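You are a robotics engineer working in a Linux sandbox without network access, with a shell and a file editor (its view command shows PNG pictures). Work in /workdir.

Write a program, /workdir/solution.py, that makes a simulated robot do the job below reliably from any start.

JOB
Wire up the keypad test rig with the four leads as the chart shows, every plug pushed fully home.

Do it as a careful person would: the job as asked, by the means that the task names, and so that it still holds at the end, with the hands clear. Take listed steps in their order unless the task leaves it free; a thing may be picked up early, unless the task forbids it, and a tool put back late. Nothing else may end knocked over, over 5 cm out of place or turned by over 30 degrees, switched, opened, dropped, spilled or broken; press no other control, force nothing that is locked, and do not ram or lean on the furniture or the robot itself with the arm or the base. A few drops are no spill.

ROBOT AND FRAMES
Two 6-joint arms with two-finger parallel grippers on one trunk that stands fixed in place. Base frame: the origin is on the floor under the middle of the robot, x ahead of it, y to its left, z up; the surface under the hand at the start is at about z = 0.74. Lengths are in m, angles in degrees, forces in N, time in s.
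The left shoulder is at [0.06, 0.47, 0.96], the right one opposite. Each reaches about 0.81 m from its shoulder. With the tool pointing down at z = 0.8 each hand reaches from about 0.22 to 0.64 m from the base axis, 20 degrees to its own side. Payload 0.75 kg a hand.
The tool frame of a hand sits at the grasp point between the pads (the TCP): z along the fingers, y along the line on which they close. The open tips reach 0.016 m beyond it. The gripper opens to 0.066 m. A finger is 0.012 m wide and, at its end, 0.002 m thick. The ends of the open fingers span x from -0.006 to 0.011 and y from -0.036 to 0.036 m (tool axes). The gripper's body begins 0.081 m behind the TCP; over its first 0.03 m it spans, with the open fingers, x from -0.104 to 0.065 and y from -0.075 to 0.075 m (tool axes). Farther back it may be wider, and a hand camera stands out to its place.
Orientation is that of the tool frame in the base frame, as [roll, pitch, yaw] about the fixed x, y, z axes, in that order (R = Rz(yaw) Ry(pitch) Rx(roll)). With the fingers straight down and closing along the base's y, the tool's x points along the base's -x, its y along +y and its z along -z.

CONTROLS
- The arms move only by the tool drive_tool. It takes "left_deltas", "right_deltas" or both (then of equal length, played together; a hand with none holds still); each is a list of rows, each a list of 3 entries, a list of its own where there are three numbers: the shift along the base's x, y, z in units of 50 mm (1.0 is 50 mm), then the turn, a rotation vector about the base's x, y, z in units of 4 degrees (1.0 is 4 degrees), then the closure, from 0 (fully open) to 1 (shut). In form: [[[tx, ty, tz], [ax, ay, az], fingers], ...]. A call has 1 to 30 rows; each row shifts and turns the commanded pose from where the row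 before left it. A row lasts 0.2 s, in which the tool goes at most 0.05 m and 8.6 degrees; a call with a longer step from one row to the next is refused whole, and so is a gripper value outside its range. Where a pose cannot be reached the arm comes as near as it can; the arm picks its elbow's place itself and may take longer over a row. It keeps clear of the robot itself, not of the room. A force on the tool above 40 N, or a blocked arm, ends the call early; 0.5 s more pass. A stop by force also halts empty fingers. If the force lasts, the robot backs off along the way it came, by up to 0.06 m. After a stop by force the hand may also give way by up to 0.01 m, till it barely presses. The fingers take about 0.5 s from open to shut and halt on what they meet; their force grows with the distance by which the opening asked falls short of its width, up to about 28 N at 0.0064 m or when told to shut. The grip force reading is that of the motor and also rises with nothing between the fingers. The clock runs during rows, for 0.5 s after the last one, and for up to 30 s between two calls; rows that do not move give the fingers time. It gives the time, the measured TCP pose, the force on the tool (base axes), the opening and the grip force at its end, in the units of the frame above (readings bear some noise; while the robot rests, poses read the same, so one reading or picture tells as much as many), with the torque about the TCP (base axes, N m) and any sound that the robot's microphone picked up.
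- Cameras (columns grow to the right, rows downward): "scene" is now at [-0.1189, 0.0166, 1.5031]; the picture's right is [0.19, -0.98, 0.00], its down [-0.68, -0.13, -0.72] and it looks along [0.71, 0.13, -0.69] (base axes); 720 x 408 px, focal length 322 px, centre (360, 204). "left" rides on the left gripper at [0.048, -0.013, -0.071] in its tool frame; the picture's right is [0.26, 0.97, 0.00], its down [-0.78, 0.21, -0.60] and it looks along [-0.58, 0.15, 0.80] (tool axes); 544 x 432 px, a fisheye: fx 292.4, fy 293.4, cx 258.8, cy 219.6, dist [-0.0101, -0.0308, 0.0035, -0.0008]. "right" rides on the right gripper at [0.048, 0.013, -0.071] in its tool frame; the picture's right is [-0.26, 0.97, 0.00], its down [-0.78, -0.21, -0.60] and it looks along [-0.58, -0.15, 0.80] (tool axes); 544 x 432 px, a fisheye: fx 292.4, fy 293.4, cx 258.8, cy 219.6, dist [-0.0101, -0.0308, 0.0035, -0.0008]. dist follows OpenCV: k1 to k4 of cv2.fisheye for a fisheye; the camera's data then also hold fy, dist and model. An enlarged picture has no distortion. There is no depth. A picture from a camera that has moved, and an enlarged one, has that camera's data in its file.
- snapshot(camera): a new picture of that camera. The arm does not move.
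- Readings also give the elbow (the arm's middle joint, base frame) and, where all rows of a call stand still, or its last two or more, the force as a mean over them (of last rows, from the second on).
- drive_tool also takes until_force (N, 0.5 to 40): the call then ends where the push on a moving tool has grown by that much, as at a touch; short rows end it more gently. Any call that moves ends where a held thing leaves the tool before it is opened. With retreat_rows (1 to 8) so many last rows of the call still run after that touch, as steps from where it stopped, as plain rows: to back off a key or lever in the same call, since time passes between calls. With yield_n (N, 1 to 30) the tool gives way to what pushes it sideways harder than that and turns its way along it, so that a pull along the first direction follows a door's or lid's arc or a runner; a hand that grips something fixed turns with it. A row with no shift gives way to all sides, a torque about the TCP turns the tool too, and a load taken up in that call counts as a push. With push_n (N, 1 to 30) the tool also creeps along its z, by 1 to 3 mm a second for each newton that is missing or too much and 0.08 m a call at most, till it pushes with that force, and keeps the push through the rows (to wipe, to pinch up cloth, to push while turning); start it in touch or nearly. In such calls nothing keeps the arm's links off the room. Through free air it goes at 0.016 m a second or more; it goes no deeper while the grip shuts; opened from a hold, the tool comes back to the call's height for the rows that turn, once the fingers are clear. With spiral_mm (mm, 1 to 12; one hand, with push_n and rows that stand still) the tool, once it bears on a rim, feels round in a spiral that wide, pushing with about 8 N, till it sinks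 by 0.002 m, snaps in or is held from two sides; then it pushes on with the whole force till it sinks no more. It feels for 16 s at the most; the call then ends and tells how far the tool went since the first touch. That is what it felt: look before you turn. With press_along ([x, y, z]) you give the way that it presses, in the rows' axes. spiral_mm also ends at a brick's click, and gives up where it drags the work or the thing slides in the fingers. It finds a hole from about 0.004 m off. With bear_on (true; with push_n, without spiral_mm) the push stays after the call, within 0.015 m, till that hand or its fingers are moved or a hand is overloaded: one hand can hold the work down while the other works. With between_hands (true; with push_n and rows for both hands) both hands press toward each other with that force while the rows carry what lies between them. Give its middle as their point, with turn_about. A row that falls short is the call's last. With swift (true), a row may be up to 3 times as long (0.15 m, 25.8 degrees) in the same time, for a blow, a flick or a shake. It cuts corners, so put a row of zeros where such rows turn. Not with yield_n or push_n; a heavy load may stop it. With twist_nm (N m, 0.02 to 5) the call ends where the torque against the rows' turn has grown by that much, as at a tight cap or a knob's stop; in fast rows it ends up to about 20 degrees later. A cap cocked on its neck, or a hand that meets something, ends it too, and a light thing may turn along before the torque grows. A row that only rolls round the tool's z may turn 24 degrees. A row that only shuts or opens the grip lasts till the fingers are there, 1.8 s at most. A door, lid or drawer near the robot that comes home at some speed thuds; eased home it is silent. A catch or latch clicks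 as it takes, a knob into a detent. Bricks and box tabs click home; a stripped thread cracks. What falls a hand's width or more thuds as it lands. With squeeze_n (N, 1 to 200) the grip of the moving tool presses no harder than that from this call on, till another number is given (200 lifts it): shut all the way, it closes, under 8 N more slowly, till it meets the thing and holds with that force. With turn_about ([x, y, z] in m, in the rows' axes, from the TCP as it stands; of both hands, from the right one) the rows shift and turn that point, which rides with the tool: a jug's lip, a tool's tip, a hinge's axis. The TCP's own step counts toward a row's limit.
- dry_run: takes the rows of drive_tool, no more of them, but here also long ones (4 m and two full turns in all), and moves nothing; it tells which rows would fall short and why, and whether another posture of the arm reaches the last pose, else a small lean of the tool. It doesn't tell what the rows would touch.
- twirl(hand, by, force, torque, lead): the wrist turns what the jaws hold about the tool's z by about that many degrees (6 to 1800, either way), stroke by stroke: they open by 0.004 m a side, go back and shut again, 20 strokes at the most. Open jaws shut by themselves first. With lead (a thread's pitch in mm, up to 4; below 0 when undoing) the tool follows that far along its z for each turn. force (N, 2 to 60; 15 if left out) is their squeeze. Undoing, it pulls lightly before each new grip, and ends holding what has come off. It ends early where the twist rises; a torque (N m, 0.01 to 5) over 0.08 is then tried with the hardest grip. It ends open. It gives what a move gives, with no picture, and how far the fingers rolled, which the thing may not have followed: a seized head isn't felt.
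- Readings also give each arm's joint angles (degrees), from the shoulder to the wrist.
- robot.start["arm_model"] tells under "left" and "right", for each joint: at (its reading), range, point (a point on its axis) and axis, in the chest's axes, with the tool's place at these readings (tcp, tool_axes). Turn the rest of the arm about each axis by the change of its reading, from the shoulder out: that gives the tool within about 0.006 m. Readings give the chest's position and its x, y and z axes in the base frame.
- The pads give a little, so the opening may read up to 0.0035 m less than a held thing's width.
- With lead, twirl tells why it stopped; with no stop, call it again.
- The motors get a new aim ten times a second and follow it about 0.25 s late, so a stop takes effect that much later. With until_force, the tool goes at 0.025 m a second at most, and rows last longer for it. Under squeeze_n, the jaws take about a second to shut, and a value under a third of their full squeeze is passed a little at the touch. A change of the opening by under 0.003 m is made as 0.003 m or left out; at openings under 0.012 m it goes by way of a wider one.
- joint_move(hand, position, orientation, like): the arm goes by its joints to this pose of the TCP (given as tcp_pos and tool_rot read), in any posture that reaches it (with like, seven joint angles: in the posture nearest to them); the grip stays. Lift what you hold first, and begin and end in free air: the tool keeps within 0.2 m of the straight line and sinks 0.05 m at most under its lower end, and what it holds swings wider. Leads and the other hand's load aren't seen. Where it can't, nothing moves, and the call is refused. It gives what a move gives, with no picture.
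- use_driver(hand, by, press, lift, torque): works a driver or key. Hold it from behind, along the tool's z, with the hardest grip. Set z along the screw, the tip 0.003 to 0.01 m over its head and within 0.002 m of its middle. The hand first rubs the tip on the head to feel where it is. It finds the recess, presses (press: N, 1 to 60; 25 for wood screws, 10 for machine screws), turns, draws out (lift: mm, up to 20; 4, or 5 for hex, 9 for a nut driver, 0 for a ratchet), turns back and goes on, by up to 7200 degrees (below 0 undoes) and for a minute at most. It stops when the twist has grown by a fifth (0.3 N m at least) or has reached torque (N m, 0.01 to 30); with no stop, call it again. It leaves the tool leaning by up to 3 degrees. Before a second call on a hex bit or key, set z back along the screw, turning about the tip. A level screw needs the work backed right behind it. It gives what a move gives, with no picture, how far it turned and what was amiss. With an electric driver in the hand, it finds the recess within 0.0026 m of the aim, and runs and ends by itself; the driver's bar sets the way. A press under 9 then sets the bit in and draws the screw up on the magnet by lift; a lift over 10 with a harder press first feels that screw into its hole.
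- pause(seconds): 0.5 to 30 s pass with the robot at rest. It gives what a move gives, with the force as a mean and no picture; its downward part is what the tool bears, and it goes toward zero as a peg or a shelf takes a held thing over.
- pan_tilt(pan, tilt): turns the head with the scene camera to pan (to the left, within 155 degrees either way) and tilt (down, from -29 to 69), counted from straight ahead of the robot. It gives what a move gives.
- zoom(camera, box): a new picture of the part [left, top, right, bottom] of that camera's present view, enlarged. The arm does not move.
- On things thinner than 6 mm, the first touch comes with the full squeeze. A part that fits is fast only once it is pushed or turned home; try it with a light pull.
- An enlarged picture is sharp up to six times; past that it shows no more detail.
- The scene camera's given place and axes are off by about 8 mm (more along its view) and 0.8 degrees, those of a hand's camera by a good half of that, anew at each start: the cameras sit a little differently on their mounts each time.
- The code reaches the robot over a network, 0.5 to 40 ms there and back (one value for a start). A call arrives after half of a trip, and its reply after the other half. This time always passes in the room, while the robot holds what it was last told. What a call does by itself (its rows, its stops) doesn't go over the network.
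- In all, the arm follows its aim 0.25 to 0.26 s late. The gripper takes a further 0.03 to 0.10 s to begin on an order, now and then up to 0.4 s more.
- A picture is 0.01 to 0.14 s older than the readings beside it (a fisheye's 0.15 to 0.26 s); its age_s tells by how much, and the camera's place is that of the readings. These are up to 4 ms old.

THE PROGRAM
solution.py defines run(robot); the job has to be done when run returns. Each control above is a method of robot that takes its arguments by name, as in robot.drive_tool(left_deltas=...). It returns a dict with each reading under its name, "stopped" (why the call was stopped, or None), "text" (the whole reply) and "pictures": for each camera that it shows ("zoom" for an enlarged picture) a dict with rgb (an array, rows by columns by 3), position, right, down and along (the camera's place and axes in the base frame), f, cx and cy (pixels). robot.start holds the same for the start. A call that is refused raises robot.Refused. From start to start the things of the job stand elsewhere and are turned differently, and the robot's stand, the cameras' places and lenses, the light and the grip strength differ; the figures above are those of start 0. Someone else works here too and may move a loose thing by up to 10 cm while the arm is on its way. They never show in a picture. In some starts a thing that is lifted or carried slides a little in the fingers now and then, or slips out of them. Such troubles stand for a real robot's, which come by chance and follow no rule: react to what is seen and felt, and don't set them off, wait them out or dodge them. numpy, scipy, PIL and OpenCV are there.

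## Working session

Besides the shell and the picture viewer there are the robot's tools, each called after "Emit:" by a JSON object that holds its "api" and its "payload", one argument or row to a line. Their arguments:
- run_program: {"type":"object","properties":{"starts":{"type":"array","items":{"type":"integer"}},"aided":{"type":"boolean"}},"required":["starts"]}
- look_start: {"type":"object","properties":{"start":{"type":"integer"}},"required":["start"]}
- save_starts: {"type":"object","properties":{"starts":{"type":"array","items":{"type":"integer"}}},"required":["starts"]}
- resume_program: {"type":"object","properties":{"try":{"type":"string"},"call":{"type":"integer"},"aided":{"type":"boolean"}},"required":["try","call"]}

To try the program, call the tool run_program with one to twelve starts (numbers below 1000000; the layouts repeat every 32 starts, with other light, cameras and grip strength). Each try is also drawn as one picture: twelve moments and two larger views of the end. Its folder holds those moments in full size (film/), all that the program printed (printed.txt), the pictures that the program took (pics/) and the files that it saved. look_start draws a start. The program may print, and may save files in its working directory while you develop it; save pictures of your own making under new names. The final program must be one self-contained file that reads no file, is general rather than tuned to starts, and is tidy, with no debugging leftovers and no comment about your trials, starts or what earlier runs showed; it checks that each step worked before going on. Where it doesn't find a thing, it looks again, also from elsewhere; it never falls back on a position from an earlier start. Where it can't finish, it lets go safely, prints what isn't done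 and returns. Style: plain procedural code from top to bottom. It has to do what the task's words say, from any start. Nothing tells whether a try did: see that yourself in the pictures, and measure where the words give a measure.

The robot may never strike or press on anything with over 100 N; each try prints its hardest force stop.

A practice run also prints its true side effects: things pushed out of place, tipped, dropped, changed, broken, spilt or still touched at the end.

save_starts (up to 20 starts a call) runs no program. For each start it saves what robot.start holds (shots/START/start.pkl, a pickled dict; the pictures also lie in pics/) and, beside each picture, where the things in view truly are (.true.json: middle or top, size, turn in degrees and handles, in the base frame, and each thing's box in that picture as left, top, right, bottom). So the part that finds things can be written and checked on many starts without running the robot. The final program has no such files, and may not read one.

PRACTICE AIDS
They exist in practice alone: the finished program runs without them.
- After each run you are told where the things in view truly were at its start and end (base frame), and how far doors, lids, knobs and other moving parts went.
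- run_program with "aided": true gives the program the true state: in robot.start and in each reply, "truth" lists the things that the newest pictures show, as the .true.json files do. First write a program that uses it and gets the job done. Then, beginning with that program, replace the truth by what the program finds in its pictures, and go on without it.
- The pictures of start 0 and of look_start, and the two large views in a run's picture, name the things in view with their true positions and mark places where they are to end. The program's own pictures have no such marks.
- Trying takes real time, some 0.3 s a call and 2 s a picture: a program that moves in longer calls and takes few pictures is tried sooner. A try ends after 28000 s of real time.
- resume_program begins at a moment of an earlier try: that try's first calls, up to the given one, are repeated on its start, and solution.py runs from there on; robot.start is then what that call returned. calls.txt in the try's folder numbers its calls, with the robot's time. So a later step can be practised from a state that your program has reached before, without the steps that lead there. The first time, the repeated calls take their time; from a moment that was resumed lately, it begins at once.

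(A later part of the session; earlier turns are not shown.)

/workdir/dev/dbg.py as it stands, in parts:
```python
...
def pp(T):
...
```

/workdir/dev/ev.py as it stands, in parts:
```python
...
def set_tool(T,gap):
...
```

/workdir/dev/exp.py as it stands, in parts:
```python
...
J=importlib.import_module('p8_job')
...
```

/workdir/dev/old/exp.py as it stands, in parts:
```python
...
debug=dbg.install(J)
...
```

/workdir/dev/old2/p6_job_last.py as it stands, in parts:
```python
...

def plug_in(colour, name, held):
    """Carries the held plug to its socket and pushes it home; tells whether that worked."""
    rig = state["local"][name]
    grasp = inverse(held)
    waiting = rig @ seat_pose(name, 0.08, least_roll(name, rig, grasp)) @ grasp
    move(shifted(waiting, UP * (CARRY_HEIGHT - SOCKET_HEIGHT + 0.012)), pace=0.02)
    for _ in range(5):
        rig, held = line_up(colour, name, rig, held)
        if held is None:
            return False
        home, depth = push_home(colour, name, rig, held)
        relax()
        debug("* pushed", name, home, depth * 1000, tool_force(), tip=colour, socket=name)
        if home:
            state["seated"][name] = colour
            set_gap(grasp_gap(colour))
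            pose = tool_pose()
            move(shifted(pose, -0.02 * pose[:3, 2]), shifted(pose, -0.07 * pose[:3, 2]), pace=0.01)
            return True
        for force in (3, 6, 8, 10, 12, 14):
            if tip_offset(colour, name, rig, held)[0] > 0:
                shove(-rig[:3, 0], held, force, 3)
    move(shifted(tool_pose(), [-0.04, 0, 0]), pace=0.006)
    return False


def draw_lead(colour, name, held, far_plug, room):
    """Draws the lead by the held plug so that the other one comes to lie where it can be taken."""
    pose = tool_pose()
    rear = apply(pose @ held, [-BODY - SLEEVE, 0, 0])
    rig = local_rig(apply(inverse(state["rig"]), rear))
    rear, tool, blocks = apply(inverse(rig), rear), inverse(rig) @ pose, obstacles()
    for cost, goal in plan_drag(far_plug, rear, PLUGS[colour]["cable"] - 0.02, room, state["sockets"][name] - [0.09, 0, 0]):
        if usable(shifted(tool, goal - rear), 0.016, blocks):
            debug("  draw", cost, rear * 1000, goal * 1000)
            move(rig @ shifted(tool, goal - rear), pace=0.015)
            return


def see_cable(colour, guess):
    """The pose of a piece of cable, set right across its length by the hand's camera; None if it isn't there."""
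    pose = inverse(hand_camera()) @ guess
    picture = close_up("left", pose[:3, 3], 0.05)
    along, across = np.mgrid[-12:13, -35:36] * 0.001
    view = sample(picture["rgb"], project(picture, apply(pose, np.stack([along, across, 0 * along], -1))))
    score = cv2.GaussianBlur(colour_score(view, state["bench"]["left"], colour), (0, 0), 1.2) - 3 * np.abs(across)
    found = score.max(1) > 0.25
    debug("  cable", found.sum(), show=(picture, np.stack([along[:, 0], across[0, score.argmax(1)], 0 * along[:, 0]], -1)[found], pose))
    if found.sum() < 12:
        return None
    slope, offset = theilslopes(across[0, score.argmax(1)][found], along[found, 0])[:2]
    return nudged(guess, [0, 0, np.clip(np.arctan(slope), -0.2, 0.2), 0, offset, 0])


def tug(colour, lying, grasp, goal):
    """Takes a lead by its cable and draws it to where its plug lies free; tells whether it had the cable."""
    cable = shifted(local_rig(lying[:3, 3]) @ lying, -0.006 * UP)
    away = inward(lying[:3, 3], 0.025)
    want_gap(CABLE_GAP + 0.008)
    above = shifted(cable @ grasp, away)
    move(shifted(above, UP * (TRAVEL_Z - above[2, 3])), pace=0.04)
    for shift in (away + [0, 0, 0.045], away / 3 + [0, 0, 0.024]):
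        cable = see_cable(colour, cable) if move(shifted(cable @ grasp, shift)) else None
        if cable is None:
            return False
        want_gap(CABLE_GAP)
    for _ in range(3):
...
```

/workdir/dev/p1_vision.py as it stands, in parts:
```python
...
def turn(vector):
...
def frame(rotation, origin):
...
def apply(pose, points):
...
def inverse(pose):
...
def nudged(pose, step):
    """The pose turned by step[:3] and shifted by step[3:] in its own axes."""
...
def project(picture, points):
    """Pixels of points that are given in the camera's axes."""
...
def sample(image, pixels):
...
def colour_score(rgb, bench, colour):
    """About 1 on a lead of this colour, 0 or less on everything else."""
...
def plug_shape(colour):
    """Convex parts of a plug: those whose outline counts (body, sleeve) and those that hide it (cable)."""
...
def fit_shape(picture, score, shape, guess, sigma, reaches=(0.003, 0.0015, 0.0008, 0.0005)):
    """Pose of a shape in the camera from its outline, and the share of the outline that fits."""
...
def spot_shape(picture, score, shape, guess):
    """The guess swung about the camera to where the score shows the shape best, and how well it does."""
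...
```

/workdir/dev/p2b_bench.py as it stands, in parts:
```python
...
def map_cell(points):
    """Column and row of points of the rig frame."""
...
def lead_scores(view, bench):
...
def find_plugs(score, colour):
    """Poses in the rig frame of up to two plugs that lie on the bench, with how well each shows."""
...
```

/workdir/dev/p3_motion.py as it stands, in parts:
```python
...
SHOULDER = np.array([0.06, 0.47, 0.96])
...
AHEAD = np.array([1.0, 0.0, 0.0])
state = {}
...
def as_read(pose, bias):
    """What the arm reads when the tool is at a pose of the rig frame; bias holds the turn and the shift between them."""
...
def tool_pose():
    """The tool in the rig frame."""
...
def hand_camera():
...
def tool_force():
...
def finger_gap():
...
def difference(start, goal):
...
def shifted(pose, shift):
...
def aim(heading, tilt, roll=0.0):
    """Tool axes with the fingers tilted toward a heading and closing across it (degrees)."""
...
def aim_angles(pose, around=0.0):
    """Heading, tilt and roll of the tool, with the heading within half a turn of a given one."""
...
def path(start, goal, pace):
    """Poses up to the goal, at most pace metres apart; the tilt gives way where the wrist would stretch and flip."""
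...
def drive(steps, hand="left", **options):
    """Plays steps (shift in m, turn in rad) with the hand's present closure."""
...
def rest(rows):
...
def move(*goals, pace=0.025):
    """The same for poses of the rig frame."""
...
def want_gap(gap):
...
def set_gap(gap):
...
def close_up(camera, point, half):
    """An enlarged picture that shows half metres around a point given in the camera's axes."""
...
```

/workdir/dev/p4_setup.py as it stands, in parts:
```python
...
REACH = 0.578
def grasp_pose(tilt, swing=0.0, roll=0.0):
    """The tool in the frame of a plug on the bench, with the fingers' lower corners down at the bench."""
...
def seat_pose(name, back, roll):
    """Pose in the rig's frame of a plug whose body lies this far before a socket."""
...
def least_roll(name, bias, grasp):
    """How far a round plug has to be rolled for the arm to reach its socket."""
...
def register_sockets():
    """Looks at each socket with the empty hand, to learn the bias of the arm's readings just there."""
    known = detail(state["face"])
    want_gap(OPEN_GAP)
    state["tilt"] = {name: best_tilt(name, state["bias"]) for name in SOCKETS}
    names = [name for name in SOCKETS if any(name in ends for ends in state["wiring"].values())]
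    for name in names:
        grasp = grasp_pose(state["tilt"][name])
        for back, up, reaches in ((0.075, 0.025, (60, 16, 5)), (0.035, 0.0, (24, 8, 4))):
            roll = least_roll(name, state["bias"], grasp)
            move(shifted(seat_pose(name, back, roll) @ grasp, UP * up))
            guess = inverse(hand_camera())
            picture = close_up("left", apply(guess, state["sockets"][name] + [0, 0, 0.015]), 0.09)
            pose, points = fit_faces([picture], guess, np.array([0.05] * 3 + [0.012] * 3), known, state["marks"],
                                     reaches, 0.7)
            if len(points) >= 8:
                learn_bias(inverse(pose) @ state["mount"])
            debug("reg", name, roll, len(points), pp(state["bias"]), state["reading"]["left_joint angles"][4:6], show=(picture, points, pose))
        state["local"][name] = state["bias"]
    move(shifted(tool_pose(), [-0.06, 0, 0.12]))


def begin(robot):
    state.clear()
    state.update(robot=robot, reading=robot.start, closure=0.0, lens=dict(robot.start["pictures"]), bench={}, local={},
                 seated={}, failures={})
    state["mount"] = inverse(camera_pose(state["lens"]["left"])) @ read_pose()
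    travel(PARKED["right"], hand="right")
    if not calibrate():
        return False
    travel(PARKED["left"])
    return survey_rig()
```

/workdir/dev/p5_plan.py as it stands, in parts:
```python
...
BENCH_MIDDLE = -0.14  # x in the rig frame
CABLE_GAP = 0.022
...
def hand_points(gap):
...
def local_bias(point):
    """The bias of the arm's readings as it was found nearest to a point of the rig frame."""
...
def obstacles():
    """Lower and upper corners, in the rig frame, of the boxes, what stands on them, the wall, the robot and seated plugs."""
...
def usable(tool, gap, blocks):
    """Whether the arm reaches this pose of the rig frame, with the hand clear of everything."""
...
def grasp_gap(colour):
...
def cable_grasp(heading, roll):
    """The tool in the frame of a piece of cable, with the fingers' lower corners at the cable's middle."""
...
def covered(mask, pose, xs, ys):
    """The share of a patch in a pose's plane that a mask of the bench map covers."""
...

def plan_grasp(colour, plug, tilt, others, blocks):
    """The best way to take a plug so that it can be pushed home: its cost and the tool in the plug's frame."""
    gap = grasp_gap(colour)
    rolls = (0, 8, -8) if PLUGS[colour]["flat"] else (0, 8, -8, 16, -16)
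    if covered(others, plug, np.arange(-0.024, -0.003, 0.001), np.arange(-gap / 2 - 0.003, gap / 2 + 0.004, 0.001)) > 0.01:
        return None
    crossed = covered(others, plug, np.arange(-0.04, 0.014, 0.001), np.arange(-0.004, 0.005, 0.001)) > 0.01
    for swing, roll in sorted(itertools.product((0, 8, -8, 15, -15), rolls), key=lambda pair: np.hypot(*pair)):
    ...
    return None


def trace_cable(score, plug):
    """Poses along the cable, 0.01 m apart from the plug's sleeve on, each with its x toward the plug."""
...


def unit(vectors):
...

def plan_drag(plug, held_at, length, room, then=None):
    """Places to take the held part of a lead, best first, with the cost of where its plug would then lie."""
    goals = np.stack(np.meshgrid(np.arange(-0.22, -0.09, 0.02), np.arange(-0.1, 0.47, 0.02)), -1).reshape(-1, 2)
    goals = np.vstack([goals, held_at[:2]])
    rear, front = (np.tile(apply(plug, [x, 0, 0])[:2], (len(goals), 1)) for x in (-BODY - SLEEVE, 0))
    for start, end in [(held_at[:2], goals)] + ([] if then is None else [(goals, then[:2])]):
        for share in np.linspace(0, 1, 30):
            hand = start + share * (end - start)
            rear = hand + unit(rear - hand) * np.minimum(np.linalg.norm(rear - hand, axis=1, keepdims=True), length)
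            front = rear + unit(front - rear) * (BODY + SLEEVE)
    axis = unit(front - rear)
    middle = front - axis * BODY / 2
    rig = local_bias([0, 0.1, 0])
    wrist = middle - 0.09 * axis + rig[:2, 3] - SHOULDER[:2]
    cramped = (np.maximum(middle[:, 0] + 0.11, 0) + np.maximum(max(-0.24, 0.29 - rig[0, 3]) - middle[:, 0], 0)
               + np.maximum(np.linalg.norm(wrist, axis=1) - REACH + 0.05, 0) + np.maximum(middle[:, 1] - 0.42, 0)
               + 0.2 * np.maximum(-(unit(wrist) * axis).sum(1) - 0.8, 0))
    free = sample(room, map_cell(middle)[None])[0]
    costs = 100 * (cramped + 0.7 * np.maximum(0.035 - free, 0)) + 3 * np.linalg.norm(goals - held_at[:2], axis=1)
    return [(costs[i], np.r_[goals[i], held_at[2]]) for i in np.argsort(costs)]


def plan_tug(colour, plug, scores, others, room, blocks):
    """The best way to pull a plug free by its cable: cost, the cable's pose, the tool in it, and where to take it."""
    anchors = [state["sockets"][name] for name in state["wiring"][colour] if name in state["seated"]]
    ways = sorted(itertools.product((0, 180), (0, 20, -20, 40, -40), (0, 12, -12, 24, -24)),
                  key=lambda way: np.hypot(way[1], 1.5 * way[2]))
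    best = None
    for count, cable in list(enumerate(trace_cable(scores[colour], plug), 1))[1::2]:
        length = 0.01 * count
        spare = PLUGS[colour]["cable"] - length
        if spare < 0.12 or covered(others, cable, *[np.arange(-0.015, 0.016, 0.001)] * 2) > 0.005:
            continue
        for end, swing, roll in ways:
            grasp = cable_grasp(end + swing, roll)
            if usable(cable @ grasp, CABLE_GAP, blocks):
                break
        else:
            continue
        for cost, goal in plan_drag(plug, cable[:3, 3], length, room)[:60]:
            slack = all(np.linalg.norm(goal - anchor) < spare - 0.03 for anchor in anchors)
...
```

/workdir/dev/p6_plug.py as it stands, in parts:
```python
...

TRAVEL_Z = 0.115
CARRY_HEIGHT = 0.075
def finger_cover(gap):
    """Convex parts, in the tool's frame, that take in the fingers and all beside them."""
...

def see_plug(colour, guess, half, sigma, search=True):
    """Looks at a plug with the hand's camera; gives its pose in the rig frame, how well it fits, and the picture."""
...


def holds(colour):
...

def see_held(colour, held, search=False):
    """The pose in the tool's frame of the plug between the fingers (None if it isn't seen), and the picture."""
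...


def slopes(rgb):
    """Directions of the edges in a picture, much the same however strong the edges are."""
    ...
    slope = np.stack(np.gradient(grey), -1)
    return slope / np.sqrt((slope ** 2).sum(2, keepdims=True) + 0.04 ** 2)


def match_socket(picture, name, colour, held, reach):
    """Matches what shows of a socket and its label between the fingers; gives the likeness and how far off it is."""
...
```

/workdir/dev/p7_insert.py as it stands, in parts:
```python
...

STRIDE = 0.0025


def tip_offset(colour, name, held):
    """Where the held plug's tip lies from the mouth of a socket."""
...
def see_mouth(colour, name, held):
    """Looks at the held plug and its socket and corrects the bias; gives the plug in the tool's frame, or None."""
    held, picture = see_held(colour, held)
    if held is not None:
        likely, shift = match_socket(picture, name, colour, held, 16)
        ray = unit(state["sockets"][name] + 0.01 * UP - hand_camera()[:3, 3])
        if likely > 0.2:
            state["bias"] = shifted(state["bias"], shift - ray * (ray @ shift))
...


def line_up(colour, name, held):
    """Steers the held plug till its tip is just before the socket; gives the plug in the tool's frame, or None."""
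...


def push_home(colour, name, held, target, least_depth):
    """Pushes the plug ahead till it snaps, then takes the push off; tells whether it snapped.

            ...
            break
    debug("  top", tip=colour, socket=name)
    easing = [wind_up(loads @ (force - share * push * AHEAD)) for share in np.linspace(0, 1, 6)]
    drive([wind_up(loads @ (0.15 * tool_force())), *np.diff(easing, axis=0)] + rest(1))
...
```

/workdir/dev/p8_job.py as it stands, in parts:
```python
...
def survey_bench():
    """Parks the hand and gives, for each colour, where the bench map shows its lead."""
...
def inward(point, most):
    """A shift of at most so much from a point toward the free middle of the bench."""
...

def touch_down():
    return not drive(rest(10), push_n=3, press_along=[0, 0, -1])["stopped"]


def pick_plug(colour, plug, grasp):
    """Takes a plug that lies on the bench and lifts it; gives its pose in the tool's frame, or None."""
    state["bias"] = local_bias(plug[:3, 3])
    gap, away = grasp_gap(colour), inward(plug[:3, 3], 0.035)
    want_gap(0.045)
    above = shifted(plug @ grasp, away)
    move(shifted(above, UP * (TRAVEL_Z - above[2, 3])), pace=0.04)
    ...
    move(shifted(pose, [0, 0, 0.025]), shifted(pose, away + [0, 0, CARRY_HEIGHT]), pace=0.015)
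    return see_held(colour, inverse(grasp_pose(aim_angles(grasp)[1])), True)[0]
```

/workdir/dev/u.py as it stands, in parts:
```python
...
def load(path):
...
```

```bash
cd /workdir/dev; python3 - <<'EOF'
s=open('p5_plan.py').read()
a=s.index('def plan_grasp');b=s.index('def trace_cable')
s=s[:a]+'''def footprint(plug, rear, front, half):
    """A mask of the bench map for a strip along a plug."""
    corners = map_cell(apply(plug, [[rear, -half, 0], [front, -half, 0], [front, half, 0], [rear, half, 0]]))
    return cv2.fillConvexPoly(np.zeros(MAP_SIZE, np.float32), np.round(corners).astype(np.int32), 1)


def plan_grasp(colour, plug, tilt, clutter, blocks):
    """The best way to take a plug so that it can be pushed home: its cost and the tool in the plug's frame."""
    gap = grasp_gap(colour)
    rolls = (0, 8, -8) if PLUGS[colour]["flat"] else (0, 8, -8, 16, -16, 22, -22)
    hemmed = covered(clutter, plug, np.arange(-0.025, -0.006, 0.001), np.arange(-gap / 2 - 0.002, gap / 2 + 0.0025, 0.001))
    crossed = covered(clutter, plug, np.arange(-0.04, 0.014, 0.001), np.arange(-0.01, 0.0105, 0.001))
    for swing, roll in sorted(itertools.product((0, 8, -8, 15, -15), rolls), key=lambda pair: np.hypot(*pair)):
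        grasp = grasp_pose(tilt, swing, roll)
        if usable(plug @ grasp, gap + 0.006, blocks):
            return np.hypot(swing, roll) / 8 + min(150 * hemmed, 9) + min(50 * crossed, 2), grasp
    return None


'''+s[b:]
a=s.index('def plan_drag')
s=s[:a]+'''def plan_drag(plug, held_at, length, room, then=None):
    """Places to take the held part of a lead, best first: the cost of where its plug would lie, and the lead's pose."""
    goals = np.stack(np.meshgrid(np.arange(-0.22, -0.09, 0.02), np.arange(-0.1, 0.47, 0.02)), -1).reshape(-1, 2)
    goals = np.vstack([goals, held_at[:2]])
    rear, front = (np.tile(apply(plug, [x, 0, 0])[:2], (len(goals), 1)) for x in (-BODY - SLEEVE, 0))
    for start, end in [(held_at[:2], goals)] + ([] if then is None else [(goals, then[:2])]):
        for share in np.linspace(0, 1, 30):
            hand = start + share * (end - start)
            rear = hand + unit(rear - hand) * np.minimum(np.linalg.norm(rear - hand, axis=1, keepdims=True), length)
            front = rear + unit(front - rear) * (BODY + SLEEVE)
    axis = unit(front - rear)
    middle = front - axis * BODY / 2
    rig = local_bias([0, 0.1, 0])
    wrist = middle - 0.09 * axis + rig[:2, 3] - SHOULDER[:2]
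    cramped = (np.maximum(middle[:, 0] + 0.11, 0) + np.maximum(max(-0.24, 0.3 - rig[0, 3]) - middle[:, 0], 0)
               + np.maximum(np.linalg.norm(wrist, axis=1) - REACH + 0.05, 0) + np.maximum(middle[:, 1] - 0.42, 0)
               + 0.2 * np.maximum(-(unit(wrist) * axis).sum(1) - 0.8, 0))
    free = sample(room, map_cell(middle)[None])[0]
    costs = 100 * (cramped + 0.7 * np.maximum(0.035 - free, 0)) + 5 * np.linalg.norm(goals - held_at[:2], axis=1)
    headings = np.arctan2(*(rear - goals).T[::-1])
    return [(costs[i], frame(turn(UP * headings[i]), [*goals[i], held_at[2]])) for i in np.argsort(costs)]


def tried(colour, kind, pose):
    """How often the same thing was tried at this place before."""
    return sum((colour, kind) == (c, k) and np.linalg.norm(pose[:3, 3] - place) < 0.025 for c, k, place in state["tried"])


def plan_tug(colour, plug, score, clutter, room, blocks):
    """The best way to pull a plug free by its cable: cost, the cable's pose, the tool in it, and the pose to take it to."""
    anchors = [state["sockets"][name] for name in state["wiring"][colour] if name in state["seated"]]
    ways = sorted(itertools.product((0, 180), (0, 20, -20, 40, -40), (0, 12, -12, 24, -24)),
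                  key=lambda way: np.hypot(way[1], 2 * way[2]))
    best = None
    for count, cable in list(enumerate(trace_cable(score, plug), 1))[1::2]:
        length = 0.01 * count
        spare = PLUGS[colour]["cable"] - length
        if spare < 0.12 or covered(clutter, cable, *[np.arange(-0.014, 0.0145, 0.001)] * 2) > 0.005:
            continue
        for end, swing, roll in ways:
            grasp = cable_grasp(end + swing, roll)
            if usable(cable @ grasp, CABLE_GAP, blocks):
                break
        else:
            continue
        for cost, goal in plan_drag(plug, cable[:3, 3], length, room)[:80]:
            slack = all(np.linalg.norm(goal[:3, 3] - anchor) < spare - 0.04 for anchor in anchors)
            if not (slack and 0.035 < np.linalg.norm(difference(cable, goal)[:3]) < (0.14 if anchors else 0.25)):
                continue
            goals = [pose for pose in (goal, frame(cable[:3, :3], goal[:3, 3])) if usable(pose @ grasp, CABLE_GAP, blocks)]
            if goals:
                cost += np.hypot(swing, 2 * roll) / 20 + 4 * length + 8 * tried(colour, "cable", cable)
                if best is None or cost < best[0]:
                    best = cost, cable, grasp, goals[0]
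                break
    return best
'''
open('p5_plan.py','w').write(s)

s=open('p4_setup.py').read()
s=s.replace("seated={}, failures={})","seated={}, tried=[])")
s=s.replace("""pp(state["bias"]), state["reading"]["left_joint angles"][4:6], show""","""pp(state["bias"]), tool_force(), show""")
open('p4_setup.py','w').write(s)

s=open('p7_insert.py').read()
s=s.replace('''    held, picture = see_held(colour, held)
    if held is not None:
        likely, shift = match_socket(picture, name, colour, held, 16)''','''    held, picture = see_held(colour, held)
    if held is not None:
        likely, shift = match_socket(picture, name, colour, held, 12)''')
a=s.index('def line_up');b=s.index('def push_home')
s=s[:a]+'''def well_held(held):
    """Whether the plug sits in the fingers so that it can be pushed home."""
    if held is None:
        return False
    grasp = inverse(held)
    return 12 < aim_angles(grasp)[1] < 40 and -0.021 < apply(grasp, [0.002, 0, 0.016])[0] < -0.008


def line_up(colour, name, held, start):
    """Steers the held plug till its tip is just before the socket; gives the plug in the tool's frame, or None."""
    pin, roll = PLUGS[colour]["pin"], least_roll(name, state["bias"], inverse(held))
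    for distance in (0.046, 0.038, 0.031, 0.025, 0.02, 0.016, 0.0125, 0.009)[start:]:
        if distance > 0.022:
            move(seat_pose(name, pin + distance, roll) @ inverse(held), pace=0.006)
        else:
            drive([np.r_[-(tip_offset(colour, name, held) + distance * AHEAD) * [1, 0.7, 0.7], 0, 0, 0]] + rest(2))
        debug("  at", tip_offset(colour, name, held) * 1000)
        if distance in (0.038, 0.02, 0.009):
            held = see_mouth(colour, name, held)
            if not well_held(held):
                return None
    return held


'''+s[b:]
s+='''

def plug_in(colour, name, held):
    """Carries the held plug to its socket and pushes it home; tells whether that worked."""
    state["bias"] = state["local"][name]
    waiting = seat_pose(name, 0.08, least_roll(name, state["bias"], inverse(held))) @ inverse(held)
    move(shifted(waiting, UP * (CARRY_HEIGHT - SOCKET_HEIGHT + 0.012)), pace=0.02)
    for attempt, target in enumerate(([0, 0.3], [0, 0.3], [0, 1.4], [0, -0.8], [1, 0.3], [-1, 0.3])):
        held = line_up(colour, name, held, 2 if attempt else 0)
        if held is None:
            break
        debug("  lined", save=(colour, name, held))
        home = push_home(colour, name, held, np.array(target) / 1000, PLUGS[colour]["pin"] - DETENT - 0.002 if attempt < 2 else 0)
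        debug("* pushed", name, home, tip_offset(colour, name, held) * 1000, tool_force())
        if home:
            state["seated"][name] = colour
            set_gap(grasp_gap(colour))
            pose = tool_pose()
            move(shifted(pose, -0.02 * pose[:3, 2]), shifted(pose, -0.07 * pose[:3, 2]), pace=0.01)
            return True
        for _ in range(5):
            if tip_offset(colour, name, held)[0] > -0.025:
                move(shifted(tool_pose(), -0.012 * AHEAD), pace=0.004)
    move(shifted(tool_pose(), -0.04 * AHEAD), pace=0.01)
    return False
'''
s=s.replace("STRIDE = 0.0025\n","STRIDE = 0.0025\nDETENT = 0.005  # the last stretch, which takes the firm push\n")
s=s.replace('''    debug("  top", tip=colour, socket=name)\n''','''    if not since_snap: debug("  top", tip=colour, socket=name)  # DEV\n''')
open('p7_insert.py','w').write(s)

s=open('p6_plug.py').read()
a=s.index('def see_held');b=s.index('def slopes')
s=s[:a]+'''def see_held(colour, held):
    """The pose in the tool's frame of the plug between the fingers (None if it isn't seen), and the picture."""
    twist = 0.03 if PLUGS[colour]["flat"] else 0.001
    for sigma, reach in (([twist, 0.08, 0.03, 0.004, 0.002, 0.004], False), ([twist, 0.3, 0.05, 0.01, 0.003, 0.01], True)):
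        if holds(colour):
            seen, share, picture = see_plug(colour, tool_pose() @ held, 0.04, sigma, reach)
            debug("  held", pp(grasp_pose(26) @ inverse(tool_pose()) @ seen))
            if share > 0.5:
                return inverse(tool_pose()) @ seen, picture
    return None, None


'''.replace('reach','search')+s[b:]
open('p6_plug.py','w').write(s)

s=open('p8_job.py').read()
s=s.replace("return see_held(colour, inverse(grasp_pose(aim_angles(grasp)[1])), True)[0]","return see_held(colour, inverse(grasp_pose(aim_angles(grasp)[1])))[0]")
s=s.replace('''def touch_down():
    return not drive(rest(10), push_n=3, press_along=[0, 0, -1])["stopped"]
''','''def touch_down():
    return not drive(rest(10), push_n=3, press_along=[0, 0, -1])["stopped"]


def let_go(gap):
    """Opens the fingers where they are and lifts them clear."""
    set_gap(gap)
    pose = tool_pose()
    move(shifted(pose, 0.02 * UP), shifted(pose, inward(pose[:3, 3], 0.025) + 0.07 * UP))
''')
s+='''

def draw_lead(colour, name, held, far_plug, room):
    """Draws the lead by the held plug so that the other one comes to lie where it can be taken."""
    pose, blocks = tool_pose(), obstacles()
    rear = apply(pose @ held, [-BODY - SLEEVE, 0, 0])
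    for cost, goal in plan_drag(far_plug, rear, PLUGS[colour]["cable"] - 0.02, room, state["sockets"][name] - 0.09 * AHEAD):
        if usable(shifted(pose, goal[:3, 3] - rear), 0.016, blocks):
            debug("  draw", cost, rear * 1000, goal[:3, 3] * 1000)
            move(shifted(pose, goal[:3, 3] - rear), pace=0.015)
            return


def put_down(colour):
    """Lays what the fingers may hold on the free middle of the bench and lets go."""
    pose = tool_pose()
    if state["closure"] == 1 and finger_gap() > 0.004 and pose[2, 3] > 0.035 - SOCKET_HEIGHT:
        spot = [BENCH_MIDDLE, max(pose[1, 3], 0.0), 0.03 - SOCKET_HEIGHT]
        move(shifted(pose, inward(pose[:3, 3], 0.04)), frame(aim(*aim_angles(pose)[:2]), spot), pace=0.015)
        touch_down()
    let_go(grasp_gap(colour) + 0.006)


def see_cable(colour, guess):
    """The pose of a piece of cable, set right across its length by the hand's camera; None if it isn't there."""
    pose = inverse(hand_camera()) @ guess
    picture = close_up("left", pose[:3, 3], 0.05)
    along, across = np.mgrid[-12:13, -35:36] * 0.001
    view = sample(picture["rgb"], project(picture, apply(pose, np.stack([along, across, 0 * along], -1))))
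    score = cv2.GaussianBlur(colour_score(view, state["bench"]["left"], colour), (0, 0), 1.2) - 3 * np.abs(across)
    found = score.max(1) > 0.25
    debug("  cable", found.sum(), show=(picture, np.stack([along[:, 0], across[0, score.argmax(1)], 0 * along[:, 0]], -1)[found], pose))
    if found.sum() < 12:
        return None
    slope, offset = theilslopes(across[0, score.argmax(1)][found], along[found, 0])[:2]
    return nudged(guess, [0, 0, np.clip(np.arctan(slope), -0.2, 0.2), 0, offset, 0])


def tug(colour, lying, grasp, goal):
    """Takes a lead by its cable and draws it to where its plug lies free; tells whether it had the cable."""
    state["bias"] = local_bias(lying[:3, 3])
    cable, away = shifted(lying, -0.006 * UP), inward(lying[:3, 3], 0.025)
    want_gap(CABLE_GAP + 0.008)
    above = shifted(cable @ grasp, away)
    move(shifted(above, UP * (TRAVEL_Z - above[2, 3])), pace=0.04)
    for shift in (away + 0.045 * UP, away / 3 + 0.024 * UP):
        cable = see_cable(colour, cable) if move(shifted(cable @ grasp, shift)) else None
        if cable is None:
            return False
        want_gap(CABLE_GAP)
    for _ in range(3):
        for _ in range(2):
            move(shifted(cable @ grasp, 0.012 * UP), pace=0.01)
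        if not touch_down():
            return False
        lowest = min(apply(tool_pose(), hand_points(CABLE_GAP))[:, 2])
        cable = see_cable(colour, shifted(cable, UP * (lowest + 0.002 - cable[2, 3])))
        if cable is None:
            return False
        aside = (inverse(cable) @ tool_pose() @ inverse(grasp))[1, 3]
        debug("  aside", aside * 1000, aim_angles(tool_pose()), tool_pose()[:3, 3] * 1000, tool_force())
        if abs(aside) < 0.004:
            break
        move(shifted(tool_pose(), 0.02 * UP), pace=0.01)
    set_gap(0.012)
    touch_down()
    set_gap(0)
    debug("  cable gap", "%.4f" % finger_gap(), tool_pose()[:3, 3] * 1000)
    if finger_gap() < 0.0012:
        return False
    there = shifted(goal @ grasp, UP * (cable[2, 3] - goal[2, 3]))
    move(shifted(tool_pose(), away / 2 + 0.035 * UP), shifted(there, 0.035 * UP), shifted(there, 0.018 * UP), pace=0.012)
    debug("  carried", "%.4f" % finger_gap())
    touch_down()
    return True


def lead_options(colour, scores, plugs, blocks):
    """What can be done for a lead now, each as (cost, kind, details)."""
    free = [name for name in state["wiring"][colour] if name not in state["seated"]]
    others = np.float32(np.max([scores[other] for other in PLUGS if other != colour], axis=0) > 0.3)
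    for other in PLUGS:
        for plug in plugs[other] if other != colour else []:
            others = np.maximum(others, footprint(plug, -BODY, PLUGS[other]["pin"], 0.005))
    room = cv2.distanceTransform(np.uint8(others == 0), cv2.DIST_L2, 3) * np.float32(CELL)
    awkward = least_roll(free[-1], state["local"][free[-1]], grasp_pose(26)) < -20
    options, cramped = [], len(free) == 2
    for index, plug in enumerate(plugs[colour]):
        name = free[-1] if awkward else free[index]
        own = (scores[colour] > 0.3) * (1 - footprint(plug, -0.055, 0.02, PLUGS[colour]["half"][0] + 0.004))
        plan = plan_grasp(colour, plug, state["tilt"][name], np.maximum(others, own), blocks)
        if plan:
            far_plug = plugs[colour][1 - index] if len(plugs[colour]) == 2 else None
            options.append((plan[0] + index + 4 * tried(colour, "plug", plug), "plug", (plug, plan[1], name, far_plug, room)))
    cramped = len(free) == 2 and not options
    for plug in plugs[colour] if min((option[0] for option in options), default=5) > 4 else []:
        plan = plan_tug(colour, plug, scores[colour], others, room, blocks)
        if plan:
            options.append((plan[0] / 2 + (-3 if cramped else 4.5), "cable", plan[1:]))
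    debug("  options", colour, [(plug[:2, 3] * 1000, round(aim_angles(plug @ grasp_pose(0))[0])) for plug in plugs[colour]], [(round(float(o[0]), 1), o[1]) for o in options])
    return options


def next_step(scores):
    """The easiest thing to do now, as (cost, colour, kind, details), or None. Leads near the boxes go first."""
    blocks, steps, plugs = obstacles(), [], {}
    for colour, ends in state["wiring"].items():
        count = sum(name not in state["seated"] for name in ends)
        plugs[colour] = sorted((plug for plug, _ in find_plugs(scores[colour], colour)[:count]), key=lambda plug: -plug[1, 3])
    for colour in PLUGS:
        if plugs[colour]:
            wait = -15 * plugs[colour][0][0, 3] if colour not in state["seated"].values() else -2
            steps += [(cost + wait, colour, kind, details) for cost, kind, details in lead_options(colour, scores, plugs, blocks)]
    return min(steps, key=lambda step: step[0], default=None)


def wire_up():
    for _ in range(16):
        scores = survey_bench()
        if len(state["seated"]) == 2 * len(PLUGS):
            for box in BOXES: close_up("scene", apply(state["rig_in_head"], [0, box[0], 0]), 0.095)  # DEV
            return
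        step = next_step(scores)
        if step is None:
            return
        _, colour, kind, details = step
        debug("* step", colour, kind, details[2] if kind == "plug" else (details[0][:2, 3] * 1000, details[2][:2, 3] * 1000))
        state["tried"].append((colour, kind, details[0][:3, 3]))
        if kind == "plug":
            plug, grasp, name, far_plug, room = details
            held = pick_plug(colour, plug, grasp)
            if well_held(held) and far_plug is not None:
                draw_lead(colour, name, held, far_plug, room)
            if not (well_held(held) and plug_in(colour, name, held)):
                debug("* FAILED")
                put_down(colour)
        else:
            if not tug(colour, *details): debug("* FAILED")  # DEV
            let_go(CABLE_GAP)
'''
open('p8_job.py','w').write(s)
EOF
cat > ../solution.py <<'EOF'
import sys; sys.path.insert(0,'/workdir/dev')
from exp import *
def run(robot):
    if begin(robot):
        register_sockets()
        wire_up()
    debug('* end',state['seated'])
EOF
cat > t.py <<'EOF'
from ev import *
import time
J.HOOK[0]=lambda *a,**k:print(*a)
from PIL import Image
for run in ('030_start0','030_start3'):
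    state.update(pickle.load(open(f'../runs/{run}/s017.pkl','rb'))[0]);state['tried']=[]
    t=time.time()
    s=next_step(lead_scores(np.array(Image.open(f'../runs/{run}/m017.png')),state['bench']['scene']))
    print(s[:3],time.time()-t)
for k in ('030_start0/c060','030_start3/c060','032_start0/c072'):
    held=pickle.load(open(f'../runs/{k}.pkl','rb'))[1];g=inverse(held);print(aim_angles(g),apply(g,[.002,0,.016])*1000,well_held(held))
print(apply(grasp_pose(26),[.002,0,.016])*1000)
EOF
python3 t.py
```

```text
  options red [(array([-50.6, 179.5]), 92), (array([-32.1, -212.9]), -86)] [(2.7, 'plug')]
  options green [(array([-196.2, 342.1]), 90), (array([-190.3, -161.5]), -89)] [(0.0, 'plug'), (1.0, 'plug')]
  options yellow [(array([-75.7, 392.9]), 81), (array([-125.5, -105.5]), -91)] [(1.7, 'plug'), (11.6, 'plug')]
  options blue [(array([-139.0, 343.1]), 90), (array([-135.1, -229.7]), -88)] [(0.0, 'plug')]
(np.float64(2.085668444173662), 'blue', 'plug') 2.5160415172576904
  options red [(array([-82.1, 300.1]), 94), (array([-59.0, -91.1]), -79)] [(1.0, 'plug'), (13.4, 'plug')]
  options green [(array([-104.2, 228.6]), 90), (array([-98.0, -275.1]), -88)] [(0.0, 'plug'), (1.0, 'plug')]
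  options yellow [(array([-38.0, 219.2]), 85), (array([-65.7, -281.0]), -90)] [(3.4, 'plug')]
  options blue [(array([-214.2, 306.9]), 89), (array([-212.1, -266.4]), -89)] [(3.1, 'plug')]
(np.float64(1.562712385583906), 'green', 'plug') 2.404301404953003
[  1.0  25.3   0.0] [-17.3  -0.2   0.8] True
[  0.0  25.8  -0.0] [-15.9  -0.1  -1.7] True
[  0.1  26.1  -0.0] [-16.1   0.1  -0.1] True
[-15.5   0.0  -3.8]
```

```bash
cd /workdir/dev; python3 - <<'EOF'
s=open('p6_plug.py').read()
a=s.index('def see_plug');b=s.index('def slopes')
s=s[:a]+'''def see_plug(colour, guess, half, sigma):
    """Looks at a plug with the hand's camera; gives its pose in the rig frame, how well it fits, and the picture."""
    camera = hand_camera()
    guess = inverse(camera) @ guess
    picture = close_up("left", apply(guess, [-0.012, 0, 0]), half)
    score = colour_score(picture["rgb"], state["bench"]["left"], colour)
    shown, hiding = plug_shape(colour)
    fits = []
    for start in (guess, spot_shape(picture, score, (shown, hiding), guess)[0]):
        fingers = [apply(inverse(start) @ state["mount"], part) for part in finger_cover(finger_gap() - 0.001)]
        fits.append(fit_shape(picture, score, (shown, hiding + fingers), start, np.array(sigma)))
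    pose, share = fits[fits[1][1] > fits[0][1] + 0.03]
    debug("plug", colour, fits[0][1], fits[1][1], show=(picture, colour, pose))
    return camera @ pose, share, picture


def holds(colour):
    width = 2 * PLUGS[colour]["half"][0]
    return width - 0.0032 < finger_gap() < width + 0.0015


def see_held(colour, held):
    """The pose in the tool's frame of the plug between the fingers (None if it isn't seen), and the picture."""
    twist = 0.03 if PLUGS[colour]["flat"] else 0.001
    for _ in range(3):
        if not holds(colour):
            break
        seen, share, picture = see_plug(colour, tool_pose() @ held, 0.04, [twist, 0.12, 0.03, 0.005, 0.002, 0.005])
        before, held = held, inverse(tool_pose()) @ seen
        debug("  held", pp(grasp_pose(26) @ held))
        if share > 0.8 or (share > 0.5 and np.linalg.norm(difference(before, held)[:3]) < 0.002):
            return held, picture
    return None, None


'''+s[b:]
s=s.replace("+ 0.04 ** 2)","+ SOFT ** 2)").replace("TRAVEL_Z = 0.115","SOFT = 0.04\nTRAVEL_Z = 0.115")
open('p6_plug.py','w').write(s)
s=open('p8_job.py').read()
s=s.replace("wait = -15 *","wait = -30 *")
open('p8_job.py','w').write(s)
EOF
cat > t.py <<'EOF'
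from ev import *
import p6_plug as P
for run in ('030_start0','030_start3','032_start0'):
  state.update(pickle.load(open(f'../runs/{run}/c072.pkl','rb'))[0])
  for f in sorted(glob.glob(f'../runs/{run}/k*.pkl')):
    (picture,bias,name,colour,held,camera,gap),true=pickle.load(open(f,'rb'))
    state['bias']=bias;set_tool(as_read(camera@state['mount'],bias),gap);o=[]
    for soft in (.04,.08,.15):
        P.SOFT=soft;l,s=P.match_socket(picture,name,colour,held,12);o+=['%.2f'%l,s[1:]*1000]
    print(run,name,*o)
EOF
python3 t.py
```

```text
030_start0 LAMP 0.72 [  0.8  -0.1] 0.81 [  0.8  -0.1] 0.82 [  0.7  -0.0]
030_start0 LAMP 0.76 [  0.8   1.4] 0.82 [  0.8   1.4] 0.84 [  0.8   1.4]
030_start0 LAMP 0.76 [  0.4  -0.8] 0.84 [  0.3  -0.8] 0.86 [  0.3  -0.8]
030_start3 LAMP 0.69 [  0.6  -0.5] 0.80 [  0.6  -0.5] 0.85 [  0.6  -0.5]
030_start3 LAMP 0.63 [  1.4   1.2] 0.74 [  1.4   1.2] 0.79 [  1.4   1.2]
030_start3 LAMP 0.67 [ -1.0   0.2] 0.78 [ -1.1   0.2] 0.82 [ -1.1   0.2]
032_start0 5 V 0.20 [  0.3  -0.5] 0.26 [  0.3  -0.4] 0.24 [  0.3  -0.3]
032_start0 5 V 0.14 [ -0.1   0.5] 0.23 [ -0.0   0.6] 0.27 [ -0.0   0.6]
032_start0 5 V 0.30 [  0.8   1.1] 0.41 [  0.8   1.1] 0.48 [  0.8   1.0]
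```

```bash
cd /workdir/dev; sed -i 's/^SOFT = 0.04$//; s/SOFT \*\* 2/0.12 ** 2/' p6_plug.py; sed -i 's/likely > 0.2:/likely > 0.17:/' p7_insert.py; head -8 p6_plug.py
```

```text
from p5_plan import *


TRAVEL_Z = 0.115
CARRY_HEIGHT = 0.075


def finger_cover(gap):
```

Emit:
{"api": "run_program", "payload": {
  "starts": [0,3],
  "aided": true
}}

```text
start 0: the program crashed; ended at 54 s after 49 calls; force stops 0; side effects: none; picture: runs/034_start0/film.png
truly, at the start (base frame, m): red lead middle [0.485, 0.048, 0.743]; red plug middle [0.476, 0.23, 0.746], turned 3.0 degrees; red plug middle [0.493, -0.133, 0.746], turned -177.0 degrees; yellow lead middle [0.424, 0.209, 0.743]; yellow plug middle [0.448, 0.446, 0.746], turned -6.0 degrees; yellow plug middle [0.4, -0.028, 0.746], turned 175.0 degrees; green lead middle [0.333, 0.155, 0.743]; green plug middle [0.33, 0.394, 0.746], turned 1.0 degrees; green plug middle [0.336, -0.084, 0.746], turned -179.0 degrees; blue lead middle [0.388, 0.122, 0.742]; blue plug middle [0.386, 0.395, 0.746], turned 0.0 degrees; blue plug middle [0.39, -0.151, 0.746], turned -179.0 degrees
truly, at the end (base frame, m): red lead middle [0.485, 0.048, 0.743]; red plug middle [0.476, 0.23, 0.746], turned 3.0 degrees; red plug middle [0.493, -0.133, 0.746], turned -177.0 degrees; yellow lead middle [0.424, 0.209, 0.743]; yellow plug middle [0.448, 0.446, 0.746], turned -6.0 degrees; yellow plug middle [0.4, -0.028, 0.746], turned 175.0 degrees; green lead middle [0.333, 0.155, 0.743]; green plug middle [0.33, 0.394, 0.746], turned 1.0 degrees; green plug middle [0.336, -0.084, 0.746], turned -179.0 degrees; blue lead middle [0.388, 0.122, 0.742]; blue plug middle [0.386, 0.395, 0.746], turned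 0.0 degrees; blue plug middle [0.39, -0.151, 0.746], turned -179.0 degrees; top frame middle [0.46, -0.442, 0.761], turned -90.0 degrees; green membrane middle [0.46, -0.53, 0.757], turned -90.0 degrees; parts rest middle [0.46, -0.53, 0.748], turned -90.0 degrees; blue dome sheet middle [0.46, -0.618, 0.759], turned -90.0 degrees
  45.4  * step yellow plug C
Traceback (most recent call last):
  File "solution.py", line 6, in run
    wire_up()
    ~~~~~~~^^
  File "/workdir/dev/p8_job.py", line 191, in wire_up
    held = pick_plug(colour, plug, grasp)
  File "/workdir/dev/p8_job.py", line 42, in pick_plug
    seen, share, _ = see_plug(colour, plug, half, [0.06, 0.06, 0.15, 0.02, 0.02, 0.02])
                     ~~~~~~~~^^^^^^^^^^^^^^^^^^^^^^^^^^^^^^^^^^^^^^^^^^^^^^^^^^^^^^^^^^
  File "/workdir/dev/p6_plug.py", line 24, in see_plug
    pose, share = fits[fits[1][1] > fits[0][1] + 0.03]
                  ~~~~^^^^^^^^^^^^^^^^^^^^^^^^^^^^^^^^
TypeError: list indices must be integers or slices, not numpy.bool

start 3: the program crashed; ended at 55 s after 49 calls; force stops 0; side effects: none; picture: runs/034_start3/film.png
truly, at the start (base frame, m): red lead middle [0.402, 0.269, 0.743]; red plug middle [0.395, 0.45, 0.746], turned 5.0 degrees; red plug middle [0.414, 0.088, 0.746], turned -170.0 degrees; yellow lead middle [0.422, 0.134, 0.743]; yellow plug middle [0.436, 0.372, 0.746], turned -4.0 degrees; yellow plug middle [0.41, -0.104, 0.746], turned 177.0 degrees; green lead middle [0.375, 0.142, 0.743]; green plug middle [0.372, 0.381, 0.746], turned 1.0 degrees; green plug middle [0.378, -0.097, 0.746], turned -179.0 degrees; blue lead middle [0.262, 0.185, 0.742]; blue plug middle [0.261, 0.459, 0.746], turned 0.0 degrees; blue plug middle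 [0.263, -0.088, 0.746], turned -180.0 degrees
truly, at the end (base frame, m): red lead middle [0.402, 0.269, 0.743]; red plug middle [0.395, 0.45, 0.746], turned 5.0 degrees; red plug middle [0.414, 0.088, 0.746], turned -170.0 degrees; yellow lead middle [0.422, 0.134, 0.743]; yellow plug middle [0.436, 0.372, 0.746], turned -4.0 degrees; yellow plug middle [0.41, -0.104, 0.746], turned 177.0 degrees; green lead middle [0.375, 0.142, 0.743]; green plug middle [0.372, 0.381, 0.746], turned 1.0 degrees; green plug middle [0.378, -0.097, 0.746], turned -179.0 degrees; blue lead middle [0.262, 0.185, 0.742]; blue plug middle [0.261, 0.459, 0.746], turned 0.0 degrees; blue plug middle [0.263, -0.088, 0.746], turned -180.0 degrees; top frame middle [0.41, -0.342, 0.761], turned -90.0 degrees; green membrane middle [0.41, -0.43, 0.757], turned -90.0 degrees; parts rest middle [0.41, -0.43, 0.748], turned -90.0 degrees; blue dome sheet middle [0.41, -0.518, 0.759], turned -90.0 degrees
  46.1  * step green plug TRIG
Traceback (most recent call last):
  File "solution.py", line 6, in run
    wire_up()
    ~~~~~~~^^
  File "/workdir/dev/p8_job.py", line 191, in wire_up
    held = pick_plug(colour, plug, grasp)
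  File "/workdir/dev/p8_job.py", line 42, in pick_plug
    seen, share, _ = see_plug(colour, plug, half, [0.06, 0.06, 0.15, 0.02, 0.02, 0.02])
                     ~~~~~~~~^^^^^^^^^^^^^^^^^^^^^^^^^^^^^^^^^^^^^^^^^^^^^^^^^^^^^^^^^^
  File "/workdir/dev/p6_plug.py", line 24, in see_plug
    pose, share = fits[fits[1][1] > fits[0][1] + 0.03]
                  ~~~~^^^^^^^^^^^^^^^^^^^^^^^^^^^^^^^^
TypeError: list indices must be integers or slices, not numpy.bool
```

```bash
cd /workdir/dev; sed -i 's/pose, share = fits\[fits\[1\]\[1\] > fits\[0\]\[1\] + 0.03\]/pose, share = fits[1] if fits[1][1] > fits[0][1] + 0.03 else fits[0]/' p6_plug.py; python3 -m pyflakes --version
cat > names.py <<'EOF'
import ast,glob,builtins,importlib,sys
sys.path.insert(0,'/workdir/dev')
for f in sorted(glob.glob('/workdir/dev/p[0-9]*.py')):
    m=importlib.import_module(f.split('/')[-1][:-3]);t=ast.parse(open(f).read())
    for fn in [n for n in t.body if isinstance(n,ast.FunctionDef)]:
        loc={n.id for n in ast.walk(fn) if isinstance(n,ast.Name) and isinstance(n.ctx,ast.Store)}|{n.arg for n in ast.walk(fn) if isinstance(n,ast.arg)}|{n.name for n in ast.walk(fn) if isinstance(n,ast.FunctionDef)}|{n.name for n in ast.walk(fn) if isinstance(n,ast.ExceptHandler)}
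        for n in ast.walk(fn):
            if isinstance(n,ast.Name) and n.id not in loc and not hasattr(m,n.id) and not hasattr(builtins,n.id): print(f,fn.name,n.id)
            if isinstance(n,ast.Name) and isinstance(n.ctx,ast.Store) and callable(getattr(m,n.id,None)): print('shadow',fn.name,n.id)
EOF
python3 names.py
```

```text
python3.13: No module named pyflakes
```

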